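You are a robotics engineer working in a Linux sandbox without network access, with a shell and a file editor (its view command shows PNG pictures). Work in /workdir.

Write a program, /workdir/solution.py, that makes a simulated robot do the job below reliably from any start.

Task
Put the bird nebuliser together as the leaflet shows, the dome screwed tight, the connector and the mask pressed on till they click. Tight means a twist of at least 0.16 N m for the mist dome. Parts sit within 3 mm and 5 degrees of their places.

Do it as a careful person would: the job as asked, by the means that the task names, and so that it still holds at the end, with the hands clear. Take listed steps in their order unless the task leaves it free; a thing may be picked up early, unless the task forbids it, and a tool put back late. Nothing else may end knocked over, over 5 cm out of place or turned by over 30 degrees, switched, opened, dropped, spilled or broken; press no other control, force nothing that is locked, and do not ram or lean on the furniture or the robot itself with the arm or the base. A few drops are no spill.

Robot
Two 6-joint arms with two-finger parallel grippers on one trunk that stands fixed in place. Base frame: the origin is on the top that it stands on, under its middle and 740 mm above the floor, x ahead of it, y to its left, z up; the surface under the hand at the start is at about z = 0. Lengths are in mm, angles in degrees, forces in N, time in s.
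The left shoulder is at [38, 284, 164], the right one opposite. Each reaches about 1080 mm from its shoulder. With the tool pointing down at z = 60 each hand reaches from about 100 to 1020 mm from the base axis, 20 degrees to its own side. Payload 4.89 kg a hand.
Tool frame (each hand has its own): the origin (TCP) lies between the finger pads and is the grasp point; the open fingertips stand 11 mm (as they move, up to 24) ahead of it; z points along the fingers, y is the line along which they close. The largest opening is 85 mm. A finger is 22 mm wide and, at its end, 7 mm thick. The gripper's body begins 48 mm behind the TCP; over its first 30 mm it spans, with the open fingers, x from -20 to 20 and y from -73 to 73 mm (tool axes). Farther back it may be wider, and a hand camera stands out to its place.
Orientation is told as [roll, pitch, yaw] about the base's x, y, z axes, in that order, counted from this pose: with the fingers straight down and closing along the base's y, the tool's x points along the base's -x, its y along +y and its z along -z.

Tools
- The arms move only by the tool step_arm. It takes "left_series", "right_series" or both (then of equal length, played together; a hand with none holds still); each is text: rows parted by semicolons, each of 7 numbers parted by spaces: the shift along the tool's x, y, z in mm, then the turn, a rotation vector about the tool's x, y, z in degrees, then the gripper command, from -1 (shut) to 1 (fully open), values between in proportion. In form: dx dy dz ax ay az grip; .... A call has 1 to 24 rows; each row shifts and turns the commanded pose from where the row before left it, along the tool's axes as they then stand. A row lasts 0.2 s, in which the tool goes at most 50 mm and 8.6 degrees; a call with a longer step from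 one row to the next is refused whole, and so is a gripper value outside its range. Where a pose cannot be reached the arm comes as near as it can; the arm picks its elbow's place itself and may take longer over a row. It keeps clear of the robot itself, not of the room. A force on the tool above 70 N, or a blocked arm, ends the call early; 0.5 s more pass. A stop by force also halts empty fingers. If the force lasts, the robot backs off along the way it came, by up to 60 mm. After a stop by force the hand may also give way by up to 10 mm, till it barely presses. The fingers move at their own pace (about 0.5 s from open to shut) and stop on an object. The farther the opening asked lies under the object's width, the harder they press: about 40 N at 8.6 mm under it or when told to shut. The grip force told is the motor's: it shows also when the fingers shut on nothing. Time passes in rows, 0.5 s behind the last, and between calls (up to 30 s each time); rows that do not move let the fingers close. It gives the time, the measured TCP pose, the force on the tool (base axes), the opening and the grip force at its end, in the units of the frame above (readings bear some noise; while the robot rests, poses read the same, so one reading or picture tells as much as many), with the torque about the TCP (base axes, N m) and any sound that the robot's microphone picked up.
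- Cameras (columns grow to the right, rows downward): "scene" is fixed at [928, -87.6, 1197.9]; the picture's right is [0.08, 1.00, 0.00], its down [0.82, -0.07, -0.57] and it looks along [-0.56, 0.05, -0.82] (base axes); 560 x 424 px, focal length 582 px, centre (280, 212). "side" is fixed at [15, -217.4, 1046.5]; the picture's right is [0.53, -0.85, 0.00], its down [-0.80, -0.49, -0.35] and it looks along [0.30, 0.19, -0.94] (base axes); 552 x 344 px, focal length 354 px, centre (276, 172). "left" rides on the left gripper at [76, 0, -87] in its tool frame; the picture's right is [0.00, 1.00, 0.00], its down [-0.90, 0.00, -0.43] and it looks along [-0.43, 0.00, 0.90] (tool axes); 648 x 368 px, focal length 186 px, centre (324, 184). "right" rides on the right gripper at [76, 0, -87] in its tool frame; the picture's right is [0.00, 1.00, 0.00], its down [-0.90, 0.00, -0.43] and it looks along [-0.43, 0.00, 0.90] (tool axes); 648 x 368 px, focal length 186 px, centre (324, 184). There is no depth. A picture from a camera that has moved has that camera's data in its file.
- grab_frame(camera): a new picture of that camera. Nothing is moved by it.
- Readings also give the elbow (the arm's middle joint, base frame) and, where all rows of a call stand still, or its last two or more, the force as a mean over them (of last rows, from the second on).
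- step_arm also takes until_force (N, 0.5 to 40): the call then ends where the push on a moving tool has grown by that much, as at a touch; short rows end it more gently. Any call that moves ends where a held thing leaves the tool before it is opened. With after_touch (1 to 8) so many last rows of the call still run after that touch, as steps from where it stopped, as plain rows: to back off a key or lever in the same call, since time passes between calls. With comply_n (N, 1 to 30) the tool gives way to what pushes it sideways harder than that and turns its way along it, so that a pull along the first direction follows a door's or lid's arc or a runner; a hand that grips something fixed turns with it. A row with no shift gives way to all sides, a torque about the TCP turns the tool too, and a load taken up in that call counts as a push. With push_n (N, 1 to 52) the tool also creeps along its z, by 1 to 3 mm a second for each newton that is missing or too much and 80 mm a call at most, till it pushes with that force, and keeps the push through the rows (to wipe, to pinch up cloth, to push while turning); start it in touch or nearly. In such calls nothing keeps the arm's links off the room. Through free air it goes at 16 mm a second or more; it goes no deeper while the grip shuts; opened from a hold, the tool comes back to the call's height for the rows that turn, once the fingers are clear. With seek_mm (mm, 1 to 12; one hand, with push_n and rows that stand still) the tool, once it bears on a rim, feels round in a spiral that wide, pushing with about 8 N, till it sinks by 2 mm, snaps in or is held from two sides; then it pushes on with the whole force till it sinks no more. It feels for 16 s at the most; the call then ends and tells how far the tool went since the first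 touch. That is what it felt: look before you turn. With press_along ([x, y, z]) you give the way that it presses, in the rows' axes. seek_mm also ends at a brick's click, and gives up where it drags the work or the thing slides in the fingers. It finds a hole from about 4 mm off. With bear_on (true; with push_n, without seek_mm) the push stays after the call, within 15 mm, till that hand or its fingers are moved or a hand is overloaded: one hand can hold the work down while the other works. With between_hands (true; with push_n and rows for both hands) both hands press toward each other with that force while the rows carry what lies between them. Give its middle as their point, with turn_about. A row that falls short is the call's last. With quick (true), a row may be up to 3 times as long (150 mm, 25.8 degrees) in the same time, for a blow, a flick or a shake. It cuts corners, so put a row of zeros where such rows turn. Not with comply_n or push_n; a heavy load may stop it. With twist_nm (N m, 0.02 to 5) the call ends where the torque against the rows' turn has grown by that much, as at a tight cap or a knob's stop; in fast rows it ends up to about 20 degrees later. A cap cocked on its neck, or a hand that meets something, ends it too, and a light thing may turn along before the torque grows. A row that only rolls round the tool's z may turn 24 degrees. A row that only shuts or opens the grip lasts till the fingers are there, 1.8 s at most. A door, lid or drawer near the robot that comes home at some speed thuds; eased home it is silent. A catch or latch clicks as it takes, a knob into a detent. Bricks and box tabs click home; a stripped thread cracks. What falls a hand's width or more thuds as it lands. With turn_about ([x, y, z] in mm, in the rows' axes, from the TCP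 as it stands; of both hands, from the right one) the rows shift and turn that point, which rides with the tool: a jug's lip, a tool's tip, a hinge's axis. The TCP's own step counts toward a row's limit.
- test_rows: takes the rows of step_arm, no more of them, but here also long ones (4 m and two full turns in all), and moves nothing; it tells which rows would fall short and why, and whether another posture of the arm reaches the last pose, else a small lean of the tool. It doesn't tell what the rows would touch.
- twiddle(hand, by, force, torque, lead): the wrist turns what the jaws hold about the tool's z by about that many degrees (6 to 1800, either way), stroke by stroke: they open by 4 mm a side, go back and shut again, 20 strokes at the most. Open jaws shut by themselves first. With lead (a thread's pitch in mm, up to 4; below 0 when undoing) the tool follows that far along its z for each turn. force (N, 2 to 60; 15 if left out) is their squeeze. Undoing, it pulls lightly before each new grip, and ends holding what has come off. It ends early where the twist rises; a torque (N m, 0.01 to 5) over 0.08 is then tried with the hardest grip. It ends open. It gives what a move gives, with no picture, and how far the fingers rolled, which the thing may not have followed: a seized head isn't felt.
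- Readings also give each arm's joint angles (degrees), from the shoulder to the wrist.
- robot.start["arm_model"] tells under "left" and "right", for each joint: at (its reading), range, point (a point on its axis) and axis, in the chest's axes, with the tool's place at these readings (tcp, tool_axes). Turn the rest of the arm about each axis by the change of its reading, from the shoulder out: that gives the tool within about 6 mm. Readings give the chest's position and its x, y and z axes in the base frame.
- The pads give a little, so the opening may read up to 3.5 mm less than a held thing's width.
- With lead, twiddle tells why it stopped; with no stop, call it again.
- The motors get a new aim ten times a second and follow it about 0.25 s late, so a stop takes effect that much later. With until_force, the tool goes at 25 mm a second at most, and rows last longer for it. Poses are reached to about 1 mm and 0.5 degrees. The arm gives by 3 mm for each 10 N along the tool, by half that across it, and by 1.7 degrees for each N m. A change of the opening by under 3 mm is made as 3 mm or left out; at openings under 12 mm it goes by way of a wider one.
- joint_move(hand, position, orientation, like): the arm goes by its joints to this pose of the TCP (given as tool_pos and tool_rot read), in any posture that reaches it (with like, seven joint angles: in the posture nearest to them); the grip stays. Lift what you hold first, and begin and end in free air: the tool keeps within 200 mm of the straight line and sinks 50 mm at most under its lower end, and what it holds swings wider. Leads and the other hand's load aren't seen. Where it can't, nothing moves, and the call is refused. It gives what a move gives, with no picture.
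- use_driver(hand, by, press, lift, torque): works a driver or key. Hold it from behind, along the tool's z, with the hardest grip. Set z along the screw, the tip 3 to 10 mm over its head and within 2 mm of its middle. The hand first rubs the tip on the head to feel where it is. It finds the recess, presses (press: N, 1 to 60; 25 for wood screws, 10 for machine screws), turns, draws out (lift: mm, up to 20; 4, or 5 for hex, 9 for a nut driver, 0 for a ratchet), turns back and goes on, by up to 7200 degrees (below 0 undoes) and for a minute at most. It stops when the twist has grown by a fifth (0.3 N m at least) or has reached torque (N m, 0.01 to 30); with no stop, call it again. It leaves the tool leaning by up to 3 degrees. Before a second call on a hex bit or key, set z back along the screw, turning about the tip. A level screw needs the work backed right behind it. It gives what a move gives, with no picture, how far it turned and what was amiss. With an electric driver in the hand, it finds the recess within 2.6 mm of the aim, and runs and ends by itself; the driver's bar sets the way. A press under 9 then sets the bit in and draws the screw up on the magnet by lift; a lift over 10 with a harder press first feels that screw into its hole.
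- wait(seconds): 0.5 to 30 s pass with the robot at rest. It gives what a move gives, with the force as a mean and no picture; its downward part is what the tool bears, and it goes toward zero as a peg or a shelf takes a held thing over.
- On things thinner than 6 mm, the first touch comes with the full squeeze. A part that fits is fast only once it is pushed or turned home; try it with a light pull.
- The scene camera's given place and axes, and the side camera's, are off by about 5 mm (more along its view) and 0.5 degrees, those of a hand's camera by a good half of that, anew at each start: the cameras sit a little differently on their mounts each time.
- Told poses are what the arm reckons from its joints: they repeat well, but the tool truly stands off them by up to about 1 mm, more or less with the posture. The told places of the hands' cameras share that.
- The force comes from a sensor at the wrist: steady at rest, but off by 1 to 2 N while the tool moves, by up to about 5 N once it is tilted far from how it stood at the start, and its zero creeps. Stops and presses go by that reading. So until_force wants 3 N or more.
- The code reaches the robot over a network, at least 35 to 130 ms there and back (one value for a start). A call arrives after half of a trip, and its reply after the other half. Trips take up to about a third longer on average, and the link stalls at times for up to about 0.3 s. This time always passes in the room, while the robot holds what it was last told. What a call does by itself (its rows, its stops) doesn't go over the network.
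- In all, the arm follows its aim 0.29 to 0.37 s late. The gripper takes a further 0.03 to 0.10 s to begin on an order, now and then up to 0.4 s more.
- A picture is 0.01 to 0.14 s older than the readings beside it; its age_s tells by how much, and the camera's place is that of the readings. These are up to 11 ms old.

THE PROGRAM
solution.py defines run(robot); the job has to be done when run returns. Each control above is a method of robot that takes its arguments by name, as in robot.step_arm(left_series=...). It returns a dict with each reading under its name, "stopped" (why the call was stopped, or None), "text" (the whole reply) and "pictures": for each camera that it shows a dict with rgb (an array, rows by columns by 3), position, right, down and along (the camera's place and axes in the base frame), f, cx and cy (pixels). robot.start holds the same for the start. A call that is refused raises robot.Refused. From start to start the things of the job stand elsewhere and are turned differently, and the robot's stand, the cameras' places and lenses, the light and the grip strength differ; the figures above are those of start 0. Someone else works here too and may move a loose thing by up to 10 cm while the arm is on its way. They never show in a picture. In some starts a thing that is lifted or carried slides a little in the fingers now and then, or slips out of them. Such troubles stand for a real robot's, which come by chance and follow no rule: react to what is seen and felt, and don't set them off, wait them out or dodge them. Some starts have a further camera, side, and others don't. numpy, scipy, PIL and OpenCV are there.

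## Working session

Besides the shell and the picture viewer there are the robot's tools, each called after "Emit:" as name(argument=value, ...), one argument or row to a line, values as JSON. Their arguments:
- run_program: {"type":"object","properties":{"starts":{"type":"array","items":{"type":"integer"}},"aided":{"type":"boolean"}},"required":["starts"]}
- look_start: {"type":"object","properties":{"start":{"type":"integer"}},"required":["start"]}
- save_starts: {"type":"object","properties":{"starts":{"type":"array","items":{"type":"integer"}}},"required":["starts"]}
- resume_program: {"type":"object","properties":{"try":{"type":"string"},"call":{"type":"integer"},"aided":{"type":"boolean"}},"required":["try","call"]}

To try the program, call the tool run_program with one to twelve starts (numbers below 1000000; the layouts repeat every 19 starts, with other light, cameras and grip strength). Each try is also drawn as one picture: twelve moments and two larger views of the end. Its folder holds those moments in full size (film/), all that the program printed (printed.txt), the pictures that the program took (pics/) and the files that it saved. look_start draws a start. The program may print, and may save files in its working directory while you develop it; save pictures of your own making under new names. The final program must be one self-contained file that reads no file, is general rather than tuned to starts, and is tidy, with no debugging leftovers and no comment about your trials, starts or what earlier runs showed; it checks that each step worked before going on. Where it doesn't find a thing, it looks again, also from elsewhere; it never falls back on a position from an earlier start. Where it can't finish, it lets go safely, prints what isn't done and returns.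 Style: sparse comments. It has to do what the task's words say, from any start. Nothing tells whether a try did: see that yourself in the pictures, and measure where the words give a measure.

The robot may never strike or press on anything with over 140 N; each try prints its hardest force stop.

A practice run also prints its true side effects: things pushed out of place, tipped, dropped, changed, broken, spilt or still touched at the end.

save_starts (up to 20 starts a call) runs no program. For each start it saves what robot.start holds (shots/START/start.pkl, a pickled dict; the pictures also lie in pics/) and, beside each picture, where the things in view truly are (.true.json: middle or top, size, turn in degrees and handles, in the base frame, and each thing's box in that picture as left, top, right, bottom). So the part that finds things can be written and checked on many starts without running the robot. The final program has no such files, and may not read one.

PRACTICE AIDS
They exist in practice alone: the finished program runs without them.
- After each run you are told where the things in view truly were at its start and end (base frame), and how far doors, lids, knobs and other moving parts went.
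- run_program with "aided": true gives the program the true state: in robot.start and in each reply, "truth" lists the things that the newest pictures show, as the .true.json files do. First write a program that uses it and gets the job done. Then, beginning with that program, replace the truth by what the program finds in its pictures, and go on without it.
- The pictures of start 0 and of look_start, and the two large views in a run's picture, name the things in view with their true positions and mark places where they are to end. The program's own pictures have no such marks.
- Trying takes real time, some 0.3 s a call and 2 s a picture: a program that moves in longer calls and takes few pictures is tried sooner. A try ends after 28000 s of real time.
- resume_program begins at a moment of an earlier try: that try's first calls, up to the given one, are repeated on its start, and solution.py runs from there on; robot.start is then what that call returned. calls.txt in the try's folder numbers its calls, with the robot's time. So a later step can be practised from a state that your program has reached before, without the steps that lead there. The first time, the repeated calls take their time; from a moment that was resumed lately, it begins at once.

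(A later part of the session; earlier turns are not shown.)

```bash
cd /workdir && cat dev/p2_see.py dev/p4_rig.py
```

```text
# ---------------------------------------------------------------- seeing

def ramp(values, zero, one):
    return np.clip((values - zero) / (one - zero), 0, 1)


def corners(low, high):
    return np.array(list(itertools.product(*zip(low, high))), float)


def camera_pose(picture):
    u, _, vt = np.linalg.svd(np.array([picture["right"], picture["down"], picture["along"]], float).T)
    return Pose(np.array(picture["position"], float), u @ vt)


def nudge(x):
    """A small motion from a shift and a rotation vector in degrees."""
    return Pose(np.array(x[:3], float), Rotation.from_rotvec(x[3:6], degrees=True).as_matrix())


class View:
    """A hand camera's picture, balanced so that the table's grey is 1, and what hides the table in it."""
    CONTRAST = {"orange": (1, 0, -1), "green": (-0.5, 1, -0.5), "blue": (-1, 0, 1), "sky": (-2, 0, 2),
                "black": (-0.4, -0.4, -0.2)}

    def __init__(self, picture, mount, hand, body, scenery, grey):
        self.told = camera_pose(picture)
        self.camera = self.told @ mount
        self.f, self.centre = picture["f"], np.array([picture["cx"], picture["cy"]]) - 0.5
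        self.shape = picture["rgb"].shape[:2]
        self.fingers = self.cover(hand)
        spots = self.ground(np.moveaxis(np.indices(self.shape)[::-1], 0, -1), 25)
        table = ((spots[..., :2] > TABLE[0]) & (spots[..., :2] < TABLE[1])).all(-1)
        self.hidden = self.fingers | self.cover(body) | ~table
        self.case = self.cover(scenery)
        self.collar = np.zeros(self.shape, bool)
        rgb = picture["rgb"].astype(np.float32) + 3
        bare = ~self.hidden & ~self.case & (abs(spots[..., :2] - [320, 0]) < [370, 560]).all(-1)
        self.grey = np.median(rgb[bare], axis=0) if grey is None or bare.sum() > 8000 else grey
        self.rgb = rgb / self.grey
        self.stains, self.evidences = {}, {}

    def project(self, points):
        q = (points - self.camera.p) @ self.camera.R
        return q[..., :2] / np.maximum(q[..., 2:], 1e-3) * self.f + self.centre

    def faces(self, point):
        near = (point - self.camera.p) @ self.camera.axis < 65
        return not near and (abs(self.project(point) - self.centre) < self.centre + 10).all()

    def ground(self, uv, level):
        """Where the rays of these pixels come down to the level."""
        rays = np.concatenate([(uv - self.centre) / self.f, np.ones_like(uv[..., :1])], -1) @ self.camera.R.T
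        return self.camera.p + rays * (self.camera.p[2] - level) / np.maximum(-rays[..., 2:], 1e-3)

    def cover(self, bodies):
        """The pixels that convex bodies, each given by its points, take up."""
        image = np.zeros(self.shape, np.uint8)
        for points in bodies:
            depth = (points - self.camera.p) @ self.camera.axis - 8
            ahead, a, b = points[depth > 0], depth[depth > 0, None, None], depth[depth <= 0, None]
            cuts = ahead[:, None] + (points[depth <= 0] - ahead[:, None]) * a / (a - b)
            if len(ahead):
                uv = self.project(np.concatenate([ahead, cuts.reshape(-1, 3)]))
                cv2.fillConvexPoly(image, cv2.convexHull(np.round(uv).astype(np.int32)), 1)
        return cv2.dilate(image, np.ones((3, 3))) > 0

    @staticmethod
    def sample(image, uv, order=1, beyond=0.0):
        return ndimage.map_coordinates(image, [uv[..., 1], uv[..., 0]], order=order, cval=beyond)

    def stain(self, tint):
        """How much each pixel shows of a colour, from 0 to 1."""
        if not self.stains:
            rgb = cv2.GaussianBlur(self.rgb, (0, 0), 0.6)
            (r, g, b), light = np.moveaxis(np.log(rgb), -1, 0), rgb.mean(-1)
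            plain = ramp(np.ptp([r, g, b], axis=0), 0.45, 0.25)
            blue = ramp(b - g, 0.16, 0.3) * ramp(b - r, 0.3, 0.5)
            pale = ramp(b - r, 0.07, 0.15) * ramp(g - r, 0.5, 0.35) * ramp(light, 0.55, 0.7)
            self.stains = {"orange": ramp(r - b, 0.5, 0.95), "green": ramp(g - np.maximum(r, b), 0.12, 0.32),
                           "blue": blue, "sky": (np.maximum(pale, blue) + blue) / 2,
                           "black": ramp(light, 0.66, 0.5) * plain, "white": ramp(light, 1.12, 1.3) * plain,
                           "teal": ramp(np.minimum(g, b) - r, 0.03, 0.2) * (1 - blue)}
        return self.stains[tint]

    def evidence(self, tint):
        """The stain where it can be a loose part's, and where its absence tells something."""
        if tint not in self.evidences:
            free = ~(self.hidden | self.collar & (tint == "blue"))
            stain = self.stain(tint) * free
            self.evidences[tint] = np.float32(stain), np.float32(free & (~self.case | (stain > 0.3)))
        return self.evidences[tint]

    def edges(self, tint, uv, normals, reach):
        """The nearest clear fall of a colour along each normal, and whether there is one."""
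        steps = np.arange(-reach - 2.5, reach + 2.6, 0.25)
        image = self.rgb @ np.float32(self.CONTRAST[tint])
        spots, along = uv[:, None] + steps[:, None] * normals[:, None], normals[:, None, ::-1] * [1, -1]
        profiles = np.mean([self.sample(image, spots + aside * along) for aside in (-1.2, 0, 1.2)], axis=0)
        falls = -4 * ndimage.gaussian_filter1d(profiles, 2.6, axis=1, order=1, mode="nearest")
        before, here, after = falls[:, 9:-11], falls[:, 10:-10], falls[:, 11:-9]
        peaks = here * (here >= before) * (here > after) * (1 - 0.5 * (steps[10:-10] / reach) ** 2)
        best = np.arange(len(uv)), peaks.argmax(1)
        bend = np.minimum(before[best] - 2 * here[best] + after[best], -1e-9)
        offsets = steps[10:-10][best[1]] + 0.25 * np.clip((before[best] - after[best]) / (2 * bend), -1, 1)
        return uv + offsets[:, None] * normals, peaks[best] > 0.035

    def open_at(self, uv, hidden):
        inside = (abs(uv - self.centre) < self.centre - 5).all(-1)
        return inside & (self.sample(hidden.view(np.uint8), uv, 0) == 0)


def best_place(views, marks, low, high, step):
    """The pose on the table, out of a box of (x, y, yaw), at which the marks show their colours best."""
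    step, shares = np.array(step, float), sum(weight for _, _, weight in marks if weight > 0)
    for blur in (2.5, 1.3, 0.8):
        grid = np.stack(np.meshgrid(*map(np.arange, low, high + step / 2, step)), -1).reshape(-1, 3)
        cos, sin = np.cos(np.radians(grid[:, 2])), np.sin(np.radians(grid[:, 2]))
        score = np.zeros(len(grid))
        for view in views:
            images = {tint: cv2.GaussianBlur(view.stain(tint) * ~view.fingers, (0, 0), blur) for _, tint, _ in marks}
            for (x, y, z), tint, weight in marks:
                points = np.stack([grid[:, 0] + cos * x - sin * y, grid[:, 1] + sin * x + cos * y, z + 0 * cos], 1)
                score += weight * view.sample(images[tint], view.project(points))
        best = grid[score.argmax()]
        low, high, step = best - 1.4 * step, best + 1.4 * step, 0.35 * step
    return Pose(best * [1, 1, 0], spin(Z, best[2])), score.max() / shares


def find_leaflet(views):
    drawings = {"orange": ((15, 261), (50, 205)), "green": ((-86, 260), (-51, 205)),
                "blue": ((116, 128), (-60, 90), (143, 97)), "black": ((-162, 75), (-162, 59), (-59, 119))}
    marks = [(side * Y + up * SHEET_UP, tint, 0.4 if tint == "black" else 1)
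             for tint, spots in drawings.items() for side, up in spots]
    pose, score = best_place(views, marks, (250, -400, -45), (650, 400, 45), (10, 10, 5))
    return pose if score > 0.5 else None


def find_compressor(views):
    (x0, y0, _), (x1, y1, _) = CASE
    rim = [(x, y) for x in np.linspace(-1, 1, 4) for y in np.linspace(-1, 1, 5) if max(abs(x), abs(y)) == 1]
    marks = [((x * ((x1 - x0) / 2 + out), (y0 + y1) / 2 + y * ((y1 - y0) / 2 + out), DECK), "white", weight)
             for out, weight in ((-8, 1), (10, -0.7)) for x, y in rim]
    marks += [(27 * way + DECK * Z, "teal", 1) for way in RING[::5]]
    pose, score = best_place(views, marks, (100, -400, -180), (600, 400, 165), (12, 12, 15))
    return pose if score > 0.4 else None


def deck_edges(sides):
    """Points on the outlines of the deck's ring and vents, each with the way out of the dark."""
    edges = [(28.9 * way, way) for way in RING]
    for x in 0.15 + 6.4 * (np.arange(12) - 5.5):
        edges += [(x * X + (73 + 15.8 * s) * Y, s * Y) for s in (-1, 1)]
        edges += [((x + 1.4 * s) * X + y * Y, s * X) for s in (-1, 1) for y in (63, 83) if sides]
    points, ways = map(np.array, zip(*edges))
    return points + DECK * Z, ways


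def calibrate(views, mount, compressor):
    """Fits the camera's true mounting and the compressor's pose to views of the deck; also tells the misfit."""
    def poses(x):
        return mount @ nudge(x), compressor @ nudge([*x[6:9], 0, 0, x[9]])

    def misses(x):
        camera, base = poses(x)
        rows = []
        for view, points, targets, normals in pairs:
            view.camera = view.told @ camera
            rows.append(((view.project(base @ points) - targets) * normals).sum(1) + x[10])
        return np.concatenate(rows + [0.3 * x / [3, 3, 4, 0.3, 0.3, 0.3, 20, 20, 0.4, 5, 0.5]])

    x = np.zeros(11)
    for reach in (10, 7, 4, 2, 2):
        (points, ways), (camera, base), pairs = deck_edges(reach < 3), poses(x), []
        for view in views:
            view.camera = view.told @ camera
            eye, inner = base.inv() @ view.camera.p, points - 2.5 * ways
            past_neck = inner + (eye - inner) * (CUP.mouth - DECK) / (eye[2] - DECK)
            uv = view.project(base @ points)
            along = unit(view.project(base @ (points + np.cross(ways, Z))) - uv)
            normals = along[:, ::-1] * [1, -1]
            normals *= np.sign(((view.project(base @ (points + ways)) - uv) * normals).sum(1))[:, None]
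            targets, found = view.edges("black", uv, normals, reach)
            found &= view.open_at(uv, view.fingers) & (np.hypot(*past_neck.T[:2]) > NECK_RADIUS)
            pairs.append((view, points[found], targets[found], normals[found]))
        fit = least_squares(misses, x, loss="cauchy", f_scale=0.12 * reach)
        x = fit.x
    return *poses(x), np.mean(abs(fit.fun[:-11]) < 0.5) if len(fit.fun) > 60 * len(views) else 0.0


def patches(part, pose, view):
    """The part's convex patches from far to near: outline in its own frame, the same in pixels, tone."""
    eye = pose.inv() @ view.camera.p
    bands = sorted(zip(part.bands, part.tones), key=lambda b: -max(b[0][0][1] - eye[2], eye[2] - b[0][-1][1]))
    layers = [(np.concatenate([r * RING + h * Z for r, h in band]), tone) for band, tone in bands]
    if part.window:
        radius, outer, inner, tone = part.window
        rims = np.concatenate([radius * RING + h * Z for h in (outer, inner)])
        through = eye + (rims - eye) * (outer + inner - rims[:, 2:] - eye[2]) / (rims[:, 2:] - eye[2] + 1e-9)
        rims = rims[np.hypot(through[:, 0], through[:, 1]) < radius + 0.01]
        if (eye[2] - outer) * (outer - part.length / 2) > 0 and len(rims) > 2:
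            layers.append((rims, tone))
    found = []
    for points, tone in layers:
        uv = view.project(pose @ points)
        hull = cv2.convexHull(uv.astype(np.float32), returnPoints=False)[:, 0]
        found.append((points[hull], uv[hull], tone))
    return found


FINE = 4


def paint(layers, margin):
    """The patches' tones, at FINE times the picture's resolution, and the pixel where the painting starts."""
    uv = np.clip(np.concatenate([uv for _, uv, _ in layers]), -200, 900)
    origin = np.floor(uv.min(0)).astype(int) - margin
    image = np.zeros((np.ceil(uv.max(0)).astype(int) + margin + 1 - origin)[::-1] * FINE, np.float32)
    for _, uv, tone in layers:
        cv2.fillConvexPoly(image, np.round((uv - origin + 0.5) * FINE - 0.5).clip(-9999, 9999).astype(np.int32), tone)
    return image, origin


def outline(part, pose, view):
    """Points, in the part's frame, where its tone steps in the picture, and the way down each step."""
    layers = patches(part, pose, view)
    points, normals = [], []
    for corners3, uv, _ in layers:
        for i in range(len(uv)):
            run = uv[i] - uv[i - 1]
            count = math.ceil(min(np.linalg.norm(run), 200) / 4)
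            points += [corners3[i - 1] + (k + 0.5) / count * (corners3[i] - corners3[i - 1]) for k in range(count)]
            normals += [unit(run[::-1] * [1, -1])] * count
    points, normals = np.array(points), np.array(normals)
    image, origin = paint(layers, 3)
    fine = (view.project(pose @ points) - origin + 0.5) * FINE - 0.5
    step = view.sample(image, fine - 2 * normals, 0) - view.sample(image, fine + 2 * normals, 0)
    return points[step != 0], (normals * np.sign(step)[:, None])[step != 0]


def refine(part, views, place, spreads, reaches=(5, 3, 2, 2), floor=-math.inf):
    """Fits the outline of the part at place(x) to the pictures; also tells the share of it that is found."""
    def gaps(x):
        # The last unknown is how much the blur eats into the outline.
        pose = place(x[:-1])
        return np.concatenate([((view.project(pose @ points) - targets) * normals).sum(1)
                               for view, points, targets, normals in pairs]) - 0.2 - x[-1]

    def misses(x):
        # Neighbouring points err alike, so a picture counts as some twenty measurements.
        gap, scale = gaps(x), 0.25 * reach
        weight = 2.5 * math.sqrt(20 * len(pairs) / max(count, 20 * len(pairs)))
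        return np.concatenate([weight * scale * np.sign(gap) * np.sqrt(np.log1p((gap / scale) ** 2)),
                               x / [*spreads, 0.2]])

    x, share = np.zeros(len(spreads) + 1), 0.0
    for reach in reaches:
        pose, pairs, count = place(x[:-1]), [], 0
        for view in views:
            if view.faces(part.middle(pose)):
                points, normals = outline(part, pose, view)
                uv = view.project(pose @ points)
                targets, found = view.edges(part.tint, uv, normals, reach)
                shown = view.open_at(uv, view.fingers) & ((pose @ points)[:, 2] > floor)
                found &= shown
                count += shown.sum()
                pairs.append((view, points[found], targets[found], normals[found]))
        if count < 15:
            return pose, 0.0
        x = least_squares(misses, x, ftol=1e-4).x
        share = (abs(gaps(x)) < 1).sum() / count
    return place(x[:-1]), share


def likeness(part, pose, view, slack=0.0):
    """How well the picture shows the part, the share of it in sight, and the shift in pixels that helps most."""
    if not view.faces(part.middle(pose)):
        return 0.0, 0.0, np.zeros(2)
    layers = patches(part, pose, view)
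    size = np.ptp(np.concatenate([uv for _, uv, _ in layers]), axis=0).max()
    rim, play = math.ceil(0.14 * size), math.ceil(slack * size)
    image, origin = paint(layers, rim)
    model = cv2.resize(image, None, fx=1 / FINE, fy=1 / FINE, interpolation=cv2.INTER_AREA)
    around = np.float32(cv2.distanceTransform(np.uint8(model == 0), cv2.DIST_L2, 3) <= rim)
    stain, known = (cv2.warpAffine(layer, np.float32(np.c_[np.eye(2), play - origin]),
                                   tuple(np.add(model.shape[::-1], 2 * play).tolist()), flags=cv2.INTER_NEAREST)
                    for layer in view.evidence(part.tint))
    both, drawn, seen = (cv2.matchTemplate(a, b, cv2.TM_CCORR)
                         for a, b in ((stain, model), (known, model ** 2), (stain ** 2, around)))
    whole = (model ** 2).sum() + 1
    scores = 2 * both / (drawn + seen + 0.3 * (whole - drawn) + 3)
    best = np.unravel_index(scores.argmax(), scores.shape)
    return float(scores[best]), float(drawn[best] / whole), np.array(best)[::-1] - play


def agreement(part, pose, views, slack=0.0):
    scores, shares = np.array([likeness(part, pose, view, slack)[:2] for view in views]).T
    return scores @ shares / max(shares.sum(), 0.5)


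def blobs(part, view):
    """The middles of the stains that are of about the part's size."""
    _, _, stats, centres = cv2.connectedComponentsWithStats(np.uint8(view.evidence(part.tint)[0] > 0.35))
    areas = stats[1:, cv2.CC_STAT_AREA]
    depths = (view.ground(centres[1:], 25) - view.camera.p) @ view.camera.axis
    shares = areas * (depths / view.f) ** 2 / (2 * part.radius * part.length)
    return centres[1:][(shares > 0.06) & (shares < 6) & (areas > 12)]


def sightings(part, view, compressor):
    """Resting poses of the part that the picture may show, as (likeness, pose)."""
    focus = np.mean([h for band, tone in zip(part.bands, part.tones) if tone for _, h in band]) * Z
    case = block(compressor, *CASE)
    for uv in blobs(part, view):
        on_deck = case(view.ground(uv, DECK + 15) * [1, 1, 0]) < 1
        for level, lean in itertools.product((0, DECK)[:1 + on_deck], part.rests):
            for yaw in range(0, 360 if lean % 180 else 1, 20):
                pose = part.resting(Z, spin(heading(yaw), lean) @ Z, level)
                height = (pose @ focus)[2]
                pose = pose.shifted(view.ground(uv, height) - pose @ focus)
                score, _, shift = likeness(part, pose, view, 0.3)
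                pose = pose.shifted(view.ground(uv + shift, height) - pose @ focus)
                if score > 0.45 and (case(part.middle(pose) * [1, 1, 0]) < 3) == (level > 0):
                    yield score, pose


def slid_on_table(part, pose):
    middle = part.middle(pose)
    return lambda x: pose.turned(spin(Z, x[2]), middle).shifted([x[0], x[1], 0])


def settle(part, pose, views):
    """The resting pose, near this one, that fits the pictures' edges best, and how good it is."""
    pose, share = refine(part, views, slid_on_table(part, pose), (20, 20, 30))
    return agreement(part, pose, views) * (0.6 + 0.4 * share), pose


def identify(part, views, compressor):
    """The resting pose of the part that explains the pictures best, as (score, pose)."""
    guesses = [(agreement(part, pose, views, 0.08), pose) for view in views
               for _, pose in sightings(part, view, compressor)]
    tried, best = [], (0.0, None)
    for score, pose in sorted(guesses, key=lambda guess: -guess[0]):
        alike = [angle(pose.axis, other.axis) for other in tried if abs(pose.axis[2] - other.axis[2]) < 0.1
                 and np.linalg.norm(part.middle(pose) - part.middle(other)) < 20]
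        if score > max(0.45, best[0] - 0.1) and len(alike) < 3 and min(alike, default=90) > 35:
            tried.append(pose)
            score, pose = settle(part, pose, views)
            best = max(best, (score + 0.01 * pose.axis[2], pose), key=lambda option: option[0])
    return best


def in_hand(part, held, view):
    """The pose in the tool's frame of a part last known at this one, and the share of its outline found."""
    def fit(start, spreads, reaches):
        pose, share = refine(part, [view], lambda x: view.tool @ start.turned(spin(Y, x[3]), 12 * Z).shifted(x[:3]),
                             spreads, reaches)
        return view.tool.inv() @ pose, share

    same, slid = fit(held, (0.7, 0.7, 0.7, 1), (3, 2, 2)), fit(held, (6, 0.7, 6, 10), (12, 8, 5, 3, 2, 2))
    return slid if slid[1] > same[1] + 0.12 else same

# ---------------------------------------------------------------- moving

PARKED = {hand: pointing_down([400, 520 * SIDE[hand], 380]) for hand in HANDS}


class Rig:
    """The robot's controls in base-frame poses, with paths kept clear of the known solids."""

    def __init__(self, robot, room):
        self.robot, self.room, self.state = robot, room, robot.start
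        self.arms = {hand: Arm(robot.start, hand) for hand in HANDS}
        self.asked = {hand: 85.0 for hand in HANDS}
        self.load = {hand: np.zeros((0, 3)) for hand in HANDS}
        self.aim = {hand: self.pose(hand) for hand in HANDS}
        self.clicks = 0
        self.random = np.random.default_rng(0)

    def call(self, control, **arguments):
        try:
            self.state = getattr(self.robot, control)(**arguments)
        except self.robot.Refused as refusal:
            raise Trouble(f"{control} was refused: {refusal}")
        self.clicks += any(sound in str(self.state.get("heard")) for sound in ("snap", "click"))
        return self.state

    def pose(self, hand):
        turn = Rotation.from_euler("xyz", self.state[hand + "_tool_rot"], degrees=True)
        return Pose(np.array(self.state[hand + "_tool_pos"], float), turn.as_matrix() @ DOWN)

    def joints(self, hand):
        q = self.arms[hand].joints(self.pose(hand))
        return np.delete(self.state[hand + "_joint angles"], 2) if q is None else q

    def opening(self, hand):
        return self.state[hand + "_grip_width"]

    def points(self, hand):
        return np.concatenate([hand_points(self.opening(hand)), self.load[hand]])

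    def rest_of_robot(self, hand, parked=True):
        arm = self.arms[OTHER[hand]]
        tool = PARKED[OTHER[hand]] if parked else self.pose(OTHER[hand])
        links = arm.chain(arm.joints(tool) if parked else self.joints(OTHER[hand]))[2]
        return (MAST + [rod(a[0], b[0], r + 10) for a, b, r in links]
                + [block(tool, (-60, -80, -130), (105, 80, 40))])

    def rows(self, hand, poses):
        rows, at = [], self.aim[hand]
        for pose in poses:
            step = at.inv() @ pose
            turn = Rotation.from_matrix(step.R).as_rotvec(degrees=True)
            rows.append([*step.p, *turn, self.asked[hand] / 42.5 - 1])
            at = pose
        return rows

    @staticmethod
    def series(hand, rows):
        return {hand + "_series": ";".join(" ".join(f"{v:.3f}" for v in row) for row in rows)}

    def play(self, hand, poses, **options):
        """Runs through the poses; tells why it stopped early, or None."""
        for first in range(0, len(poses), 24):
            batch = poses[first:first + 24]
            stop = self.call("step_arm", **self.series(hand, self.rows(hand, batch)), **options)["stopped"]
            # The arm follows its aim in steps of a millimetre, so the aim is reckoned, not read.
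            at = self.pose(hand)
            lost = stop or np.linalg.norm(at.p - batch[-1].p) > 2
            self.aim[hand] = at if lost else batch[-1].toward(at, 0.25)
            if stop:
                return stop
        return None

    def in_reach(self, hand, poses):
        sparse = poses[::-math.ceil(len(poses) / 24)][::-1]
        try:
            reply = self.robot.test_rows(**self.series(hand, self.rows(hand, sparse)))
        except self.robot.Refused:
            return False
        return "every row is in reach" in reply["text"]

    def straight(self, hand, goal, step):
        at = self.aim[hand]
        turn = np.degrees(Rotation.from_matrix(at.R.T @ goal.R).magnitude())
        count = max(1, math.ceil(max(np.linalg.norm(goal.p - at.p) / step, turn / 6)))
        return [at.toward(goal, (i + 1) / count) for i in range(count)]

    def slide(self, hand, goal, step=25, **options):
        return self.play(hand, self.straight(hand, goal, step), **options)

    def hold_still(self, hand, rows=2, **options):
        return self.play(hand, [self.aim[hand]] * rows, **options)

    def set_fingers(self, hand, opening):
        self.asked[hand] = float(np.clip(opening, 0, 85))
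        self.hold_still(hand, 1)
        return self.opening(hand)

    def sweep(self, hand, stations, step, turn):
        """Joint angles along straight joint-space legs, no two of them more than a step apart."""
        qs = []
        for a, b in zip(stations, stations[1:]):
            p, R, _ = self.arms[hand].chain(np.linspace(a, b, 13))
            turns = Rotation.from_matrix(R[:-1].transpose(0, 2, 1) @ R[1:]).magnitude()
            need = max(np.linalg.norm(np.diff(p, axis=0), axis=1).max() / step, np.degrees(turns.max()) / turn)
            qs += list(np.linspace(a, b, max(1, math.ceil(12 * need)) + 1)[1:])
        return np.array(qs)

    def detours(self, hand, start, goal):
        """Lists of joint angles to pass through, the plainest first."""
        arm = self.arms[hand]
        a, b = (Pose(p[0], R[0]) for p, R, _ in map(arm.chain, (start, goal)))
        yield []
        top = max(a.p[2], b.p[2])
        for height in (top, top + 50, top + 110, top + 200, 400):
            vias = [arm.joints(end.shifted(max(height - end.p[2], 0) * Z)) for end in (a, b)]
            yield [q for q in vias if q is not None]
        random = self.random
        for _ in range(150):
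            vias = []
            for end, q in ((a, start), (b, goal)):
                back = random.uniform(0, 160) * unit(random.normal(0, 0.5, 3) + Z - end.axis)
                vias.append(arm.joints(end.shifted(back)))
            p, R, _ = arm.chain(start + random.uniform() * (goal - start))
            free = random.uniform([180, -300, 200], [450, 300, 480])
            if random.uniform() < 0.7:
                vias.insert(1, arm.joints(Pose(p[0] + random.uniform() * (free - p[0]), R[0])))
            yield [q for q in vias if q is not None]

    def routes(self, hand, start, goal, points, step):
        """Lists of poses that lead from the joint angles to the goal with room to spare."""
        arm = self.arms[hand]
        end = arm.joints(goal)
        if end is None:
            return
        solids = self.rest_of_robot(hand, parked=False) + self.room.solids()
        tight, ends = clearance(arm, [start, end], points, solids), arm.chain([start, end])[0]
        for vias in self.detours(hand, start, end):
            stations = [start, *vias, end]
            qs = self.sweep(hand, stations, 16, 7)
            away = np.linalg.norm(arm.chain(qs)[0][:, None] - ends, axis=-1)
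            needed = np.minimum((tight - 3 + 0.1 * away).min(1), 22)
            if all((clearance(arm, qs[some], points, solids) >= needed[some]).all()
                   for some in (slice(0, None, 5), slice(None))):
                yield [Pose(p, R) for p, R in zip(*arm.chain(self.sweep(hand, stations, step, 8))[:2])]

    def travel(self, hand, goal):
        """Goes to the goal if there is a clear way, and tells whether there was."""
        step = 30 if len(self.load[hand]) else 45
        for poses in itertools.islice(self.routes(hand, self.joints(hand), goal, self.points(hand), step), 5):
            if self.in_reach(hand, poses):
                stop = self.play(hand, poses)
                if stop or np.linalg.norm(self.pose(hand).p - goal.p) > 6:
                    raise Trouble(f"the {hand} hand did not arrive ({stop})")
                return True
        return False

    def park(self, hand):
        if np.linalg.norm(self.pose(hand).p - PARKED[hand].p) > 10 and not self.travel(hand, PARKED[hand]):
            raise Trouble(f"the {hand} hand has no clear way back")
```

```bash
cd /workdir && cat dev/p5_plan.py dev/p6_eyes.py
```

```text
# ---------------------------------------------------------------- choosing grips

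@dataclass
class Room:
    """What is known of the table: the compressor, the leaflet and the parts."""
    unit: Pose = None
    leaflet: Pose = None
    loose: dict = field(default_factory=dict)
    fitted: dict = field(default_factory=dict)

    def solids(self, without=None):
        solids = [block(ORIGIN, (690, -700, 0), (900, 700, 120))]
        solids.append(stand(self.leaflet) if self.leaflet else block(ORIGIN, (330, -500, 0), (800, 500, 268)))
        if self.unit:
            solids += [block(self.unit, *CASE), drum(self.unit, NECK_RADIUS, 0, CUP.mouth),
                       block(self.unit, (-12, -75, 0), (12, 126, 6))]
        for part, pose in {**self.loose, **self.fitted}.items():
            if part is not without:
                solids += drums(part, pose)
        return solids

    def top(self):
        """The level of the highest thing on the compressor."""
        return max([CUP.mouth] + [pose.p[2] + part.length for part, pose in self.fitted.items()])


def drums(part, pose, wider_than=0):
    return [drum(pose, max(band)[0], band[0][1], band[-1][1]) for band in part.bands if 2 * max(band)[0] > wider_than]


SLACK = 16
BACK_OFF = 55


@dataclass
class Move:
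    """A way to take a part and to put it down again, on its seat or in the open."""
    grasp: Pose
    width: float
    slack: float = SLACK
    score: float = 0.0
    hand: str = None
    release: Pose = None
    seats: bool = False


def grip_at(part, pose, point, y, tilt, width, slack, bite):
    """The move that shuts the fingers along y on this point, reaching past it as far as what lies below allows."""
    z = spin(y, tilt) @ unit(np.cross(y, np.cross(y, Z)))
    x = np.cross(y, z)
    corner = 11 * abs(x[2]) + ((width + slack) / 2 + 7) * abs(y[2])
    bite = min(bite, (point[2] - part.lowest(pose) - 3.5 - corner) / -z[2])
    tool = Pose(point - (tip_reach(width) - bite) * z, np.stack([x, y, z], 1))
    # The hand's camera should see the part from the side, to tell how it sits in the fingers.
    sight = angle(tool @ [76, 0, -87] - part.middle(pose), pose.axis)
    score = -angle(z, -Z) ** 2 / 450 - max(abs(sight - 90) - 56, 0) / 2
    return Move(tool, width, slack, score) if bite >= 2 else None


def grasps(part, pose, grips, tilts, cramped=False):
    """Moves that take the part across its axis; in a cramped place also askew, off-centre or by its ends."""
    standing, slack = abs(pose.axis[2]) > 0.95, SLACK / 2 if cramped else SLACK
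    if standing:
        lines = [unit(np.cross(pose.axis, heading(a))) for a in range(0, 360, 15)]
    else:
        rolls = (0, -12, 12, -25, 25) if cramped else (0,)
        lines = [s * spin(pose.axis, roll) @ unit(np.cross(Z, pose.axis)) for s in (1, -1) for roll in rolls]
    for width, low, high in grips:
        fingers, wider, bite = hand_points(width), drums(part, pose, width + 2), min((high - low) / 3, 12)
        for y, tilt in itertools.product(lines, tilts):
            cos = -spin(y, tilt) @ unit(np.cross(y, np.cross(y, Z))) @ pose.axis
            inset = bite * abs(cos) + 11 * math.sqrt(max(1 - cos * cos, 0))
            levels = [low + inset if cos > 0.45 else high - inset if cos < -0.45 else (low + high) / 2]
            for level in levels + [max(low - 2, 0), min(high + 2, part.length)] * (cramped and not standing):
                move = grip_at(part, pose, pose @ (level * Z), y, tilt, width, slack, bite)
                if move and all(solid(move.grasp @ fingers).min() > 0.5 for solid in wider):
                    yield replace(move, score=move.score - abs(level - levels[0]) / 8 - 8 * abs(y[2]))
    if cramped and abs(pose.axis[2]) < 0.1 and part.radius < 20:
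        for s, tilt in itertools.product((1, -1), tilts):
            move = grip_at(part, pose, part.middle(pose), s * pose.axis, tilt, part.length, slack, 12)
            yield from [move] if move else []


class Planner:
    def __init__(self, rig, room):
        self.rig, self.room = rig, room

    def gaps(self, hand, tools, opening, solids):
        """For each pose, the gap left as the hand opens or shuts there, backs off or lifts."""
        arm, gaps, stations = self.rig.arms[hand], np.full(len(tools), -99.0), {}
        for i, tool in enumerate(tools):
            qs = [arm.joints(tool.shifted(BACK_OFF * way)) for way in (0, -tool.axis / 2, -tool.axis, Z)]
            if tool.axis[2] < -0.42 and all(q is not None for q in qs):
                stations[i] = qs
        if stations:
            found = clearance(arm, np.concatenate(list(stations.values())), hand_points(min(opening, 85)), solids, -8)
            gaps[list(stations)] = found.reshape(-1, 4).min(1)
        return gaps

    def strain(self, hand, tool):
        q = self.rig.arms[hand].joints(tool)
        return abs(q[5]) / 60 + abs(q[4] - 90) / 30 + abs(q[2] - 110) / 30

    def roomiest(self, hand, tools, width, solids):
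        """The best of these poses to let go at, as (score, pose)."""
        return max([(min(gap, 30) / 3 - self.strain(hand, tool), tool)
                    for gap, tool in zip(self.gaps(hand, tools, width + SLACK, solids), tools) if gap > 1],
                   key=lambda option: option[0], default=(0.0, None))

    def seating(self, hand, part, held, width):
        tools = [Pose(self.room.unit.p + part.seat * Z, spin(Z, a)) @ held.inv() for a in range(0, 360, 15)]
        solids = [lambda p, solid=solid: solid(p) + 6 for solid in self.room.solids(part)]
        return self.roomiest(hand, tools, width, self.rig.rest_of_robot(hand) + solids)

    def landing(self, hand, part, held, width, spot, awkward=lambda pose: False):
        """The best pose to set the held part down at the spot, as upright as the grip allows."""
        solids = self.rig.rest_of_robot(hand) + self.room.solids(part)
        level = math.degrees(math.atan2(held.axis[0], -held.axis[2]))
        leans = (0, 10, 25)[:2 + (part.length < 2 * part.radius)] + part.rests[1:]
        for lean in leans if abs(held.axis[1]) < 0.5 else (90,):
            tools = []
            pitches = {level + lean, level - lean} if abs(held.axis[1]) < 0.5 else (0,)
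            for yaw, pitch in itertools.product(range(0, 360, 30), pitches):
                tool = pointing_down(0 * Z, yaw, pitch)
                goal = part.resting(spot, (tool @ held).axis)
                if tool.axis[2] < -0.42 and not (lean > 45 and awkward(goal)):
                    tool = tool.shifted(goal.p - (tool @ held).p)
                    tools.append(tool.shifted(max(2 - (tool @ hand_points(width))[:, 2].min(), 0) * Z))
            score, tool = self.roomiest(hand, tools, width, solids)
            if tool:
                return score - lean / 8, tool
        return 0.0, None

    def clear(self, part, moves):
        """Those of the moves that a hand has room for."""
        found = []
        for hand, opening in itertools.product(HANDS, {move.width + move.slack for move in moves}):
            some = [move for move in moves if move.width + move.slack == opening]
            solids = self.rig.rest_of_robot(hand) + self.room.solids(part)
            nearby = np.linalg.norm(self.rig.pose(hand).p - some[0].grasp.p) < 250
            for move, gap in zip(some, self.gaps(hand, [move.grasp for move in some], opening, solids)):
                if gap > move.slack / 5:
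                    score = move.score + min(gap, 14) + 2 * nearby - self.strain(hand, move.grasp)
                    found.append(replace(move, hand=hand, score=score))
        return found

    def completed(self, moves, pose, find_release):
        """The best of the moves for which there is a place to let go, the best first."""
        releases, complete = {}, []
        for move in sorted(moves, key=lambda move: -move.score):
            held = move.grasp.inv() @ pose
            key = move.hand, move.width, *np.round(50 * held.axis), *np.round(held.p / 2)
            if key not in releases and len(complete) < 40:
                releases[key] = find_release(move.hand, held, move.width)
            score, release = releases.get(key, (0.0, None))
            if release:
                tilt = angle(release.axis, -Z)
                complete.append(replace(move, release=release, score=move.score + score - tilt ** 2 / 450 - 2 * (tilt > 3)))
        return sorted(complete, key=lambda move: -move.score)[:6]

    def direct(self, part, pose):
        """Moves that take the part straight to its seat."""
        tilts = (0, -12, 12, -25, 25) if abs(pose.axis[2]) > 0.95 else range(-60, 61, 5)
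        moves = [replace(move, seats=True) for move in grasps(part, pose, part.grips[:1], tilts)
                 if angle(move.grasp.axis, -pose.axis) <= 61]
        return self.completed(self.clear(part, moves), pose,
                              lambda hand, held, width: self.seating(hand, part, held, width))

    def free_spots(self, part, near):
        grid = np.array([(x, y, 30.0) for x in range(140, 480, 20) for y in range(-400, 401, 20)])
        bases = [rod(b * [1, 1, 0], b, 150) for b in (arm.base * arm.flip for arm in self.rig.arms.values())]
        free = np.min([solid(grid) for solid in self.room.solids(part) + MAST + bases], axis=0)
        score = np.minimum(free, 120) - 0.1 * np.linalg.norm(grid - near, axis=1)
        spots = []
        for i in np.argsort(-score):
            if free[i] > part.length / 2 + 20 and all(np.linalg.norm(grid[i] - s) > 90 for s in spots):
                spots.append(grid[i])
        return spots[:4]

    def staged(self, part, pose, cramped):
        """Moves that set the part down in the open, and more nearly upright where they can."""
        def awkward(goal):
            key = tuple(np.round(np.append(goal.p, 20 * goal.axis)))
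            if key not in known:
                known[key] = not self.clear(part, [move for move in grasps(part, goal, part.grips[:1], (-45, 45))
                                                   if angle(move.grasp.axis, -goal.axis) < angle(goal.axis, Z) - 40])
            return known[key]

        tilts = (0, -20, 20, -45, 45) if abs(pose.axis[2]) > 0.95 or cramped else range(-55, 56, 10)
        moves, known = self.clear(part, list(grasps(part, pose, part.grips, tilts, cramped))), {}
        for spot in self.free_spots(part, pose.p):
            yield from self.completed(moves, pose,
                                      lambda hand, held, width: self.landing(hand, part, held, width, spot, awkward))

    def moves(self, part, pose):
        yield from self.direct(part, pose)
        for cramped in (False, True):
            yield from self.staged(part, pose, cramped)

# ---------------------------------------------------------------- looking

BALL = unit(corners((-1, -1, -1), (1, 1, 1)).tolist() + [s * e for e in np.eye(3) for s in (1, -1)])
STATIONS = ((380, 200, 380, -15), (290, 200, 400, 10), (400, 470, 380, 0), (520, 300, 420, -5), (230, 170, 330, 25))


class Eyes:
    """Takes the hands' pictures and keeps the room up to date with them."""

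    def __init__(self, rig, room):
        self.rig, self.room = rig, room
        self.lens = {hand: rig.pose(hand).inv() @ camera_pose(rig.state["pictures"][hand]) for hand in HANDS}
        self.mount = {hand: ORIGIN for hand in HANDS}
        self.grey = {hand: None for hand in HANDS}

    def view(self, hand, picture):
        rig, room = self.rig, self.room
        tool = camera_pose(picture) @ self.lens[hand].inv()
        boxes = [((-20, -38, -104), (20, 38, -57))] + hand_boxes(rig.opening(hand))[4:]
        body = [corners((-52, -52, 0), (52, 52, 85)), corners((-112, -33, 80), (79, 33, 106)),
                np.concatenate([end + 26 * BALL for end in ([0, 0, 100], [-225, 0, 1100])]),
                rig.pose(OTHER[hand]) @ corners((-55, -75, -130), (100, 75, 25))]
        for side in HANDS:
            links = rig.arms[side].chain(rig.joints(side))[2][:5 if side == hand else 8]
            body += [np.concatenate([a + 1.2 * r * BALL, b + 1.2 * r * BALL]) for a, b, r in links]
        if room.leaflet:
            body.append(room.leaflet @ np.array([(x, y, z) for x, z in ((-3, 0), (150, 272), (198, 0))
                                                 for y in (-214, 214)]))
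        scenery = [pose @ part.points() for part, pose in room.fitted.items()]
        if room.unit:
            scenery += [room.unit @ corners(*CASE), room.unit @ np.concatenate([26 * RING + h * Z for h in (50, 66)])]
        view = View(picture, self.mount[hand], [tool @ corners(*box) for box in boxes], body, scenery, self.grey[hand])
        view.tool, self.grey[hand] = tool, view.grey
        return view

    def look(self, hand):
        self.rig.call("wait", seconds=0.5)
        return self.view(hand, self.rig.robot.grab_frame(camera=hand)["pictures"][hand])

    def overlook(self):
        """Pairs of pictures from high above the table, from one station after another."""
        for x, y, z, pitch in STATIONS:
            hands = sorted(HANDS, key=lambda hand: SIDE[hand] * self.rig.pose(hand).p[1])
            yield [self.look(hand) for hand in hands
                   if self.rig.travel(hand, pointing_down([x, SIDE[hand] * y, z], 0, pitch))]

    def viewpoints(self, hand, target, distance, pitches, earlier, part):
        """Tool poses that show the target ahead of the fingers, unlike the earlier ones; the best first."""
        arm, lens, start = self.rig.arms[hand], self.lens[hand], self.rig.joints(hand)
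        solids, points = self.rig.rest_of_robot(hand) + self.room.solids(part), hand_points(85)
        ray, found = lens.R @ unit([0, -0.24, 1]), []
        for yaw, pitch, far in itertools.product(range(0, 360, 30), pitches, (1, 1.3, 1.7)):
            R = pointing_down(Z, yaw, pitch).R
            tool = Pose(target - R @ (far * distance * ray + lens.p), R)
            q = arm.joints(tool)
            if q is None or (tool @ points)[:, 2].min() < 85 or clearance(arm, q, points, solids + self.room.solids()) < 22:
                continue
            sight = np.linspace(tool @ lens.p, target + 18 * RING[::9], 30)[:-2]
            clear = np.min([solid(sight).min(0) for solid in solids], axis=0) > 0
            turns = [np.degrees(Rotation.from_matrix(R.T @ other.R).magnitude()) for other in earlier]
            found.append((6 * clear.mean() + min(turns + [75]) / 15 - 4 * far - pitches.index(pitch) / 2
                          - abs(q - start).max() / 80 - abs(q[5]) / 120, tool))
        return [tool for _, tool in sorted(found, key=lambda option: -option[0])]

    def inspect(self, hand, target, distance, pitches, part=None, views=()):
        """One more close picture of the target, from a new side."""
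        self.rig.park(OTHER[hand])
        if self.rig.asked[hand] < 85:
            self.rig.set_fingers(hand, 85)
        for tool in self.viewpoints(hand, target, distance, pitches, [view.tool for view in views], part)[:8]:
            if self.rig.travel(hand, tool):
                return self.look(hand)
        raise Trouble(f"the {hand} hand finds no place to look from")

    def review(self, views, sure):
        """Notes where the pictures show loose parts, and tells which ones they show."""
        seen = []
        for part in PARTS:
            if part not in self.room.fitted:
                dome = self.room.fitted.get(DOME) or self.room.loose.get(DOME)
                for view in views if part is CONNECTOR and dome else ():
                    view.collar = view.cover([dome @ np.concatenate([32 * RING + h * Z for h in (-3, 19)])])
                score, pose = identify(part, views, self.room.unit)
                if score > sure:
                    self.room.loose[part] = pose
                    seen.append(part)
        return seen

    def find_furniture(self):
        views = []
        for pair in self.overlook():
            views += pair
            if len(views) > 2:
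                self.room.leaflet, self.room.unit = find_leaflet(views), find_compressor(views)
                if self.room.leaflet and self.room.unit:
                    return
        raise Trouble("the compressor or the leaflet is not to be seen")

    def find_neck(self, hand):
        """Calibrates the hand's camera on the deck, and tells where this arm has the compressor."""
        views = []
        for pitches in [(0, 15, -15), (0, 15, -15), (-25, 30, 0), (30, -25, 0)] * 2:
            views.append(self.inspect(hand, self.room.unit @ [0, 28, DECK], 160, pitches, views=views[-3:]))
            if len(views) >= 4:
                mount, compressor, share = calibrate(views, ORIGIN, self.room.unit)
                if share > 0.8:
                    self.mount[hand], self.room.unit = mount, compressor
                    return compressor.p
        raise Trouble(f"the {hand} camera does not make out the compressor")

    def search(self):
        """Looks over the whole table until every part is accounted for."""
        views = []
        for pair in self.overlook():
            views += pair
            if len(views) > 2:
                self.review(views[-4:], 0.55)
                if all(part in self.room.loose or part in self.room.fitted for part in PARTS):
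                    return

    def locate(self, part):
        """The loose part's pose, from close by."""
        for _ in range(4):
            if part not in self.room.loose:
                self.search()
            if part not in self.room.loose:
                break
            target, views = part.middle(self.room.loose[part]), []
            hand = min(HANDS, key=lambda h: np.linalg.norm(self.rig.pose(h).p - target) / 4 - SIDE[h] * target[1])
            for _ in range(2):
                views.append(self.inspect(hand, target, 190, (-22, 40, 10), part, views))
            del self.room.loose[part]
            if part in self.review(views, 0.7) and np.linalg.norm(part.middle(self.room.loose[part]) - target) < 50:
                return self.room.loose[part]
        raise Trouble(f"the {part.name} is not to be seen")
```

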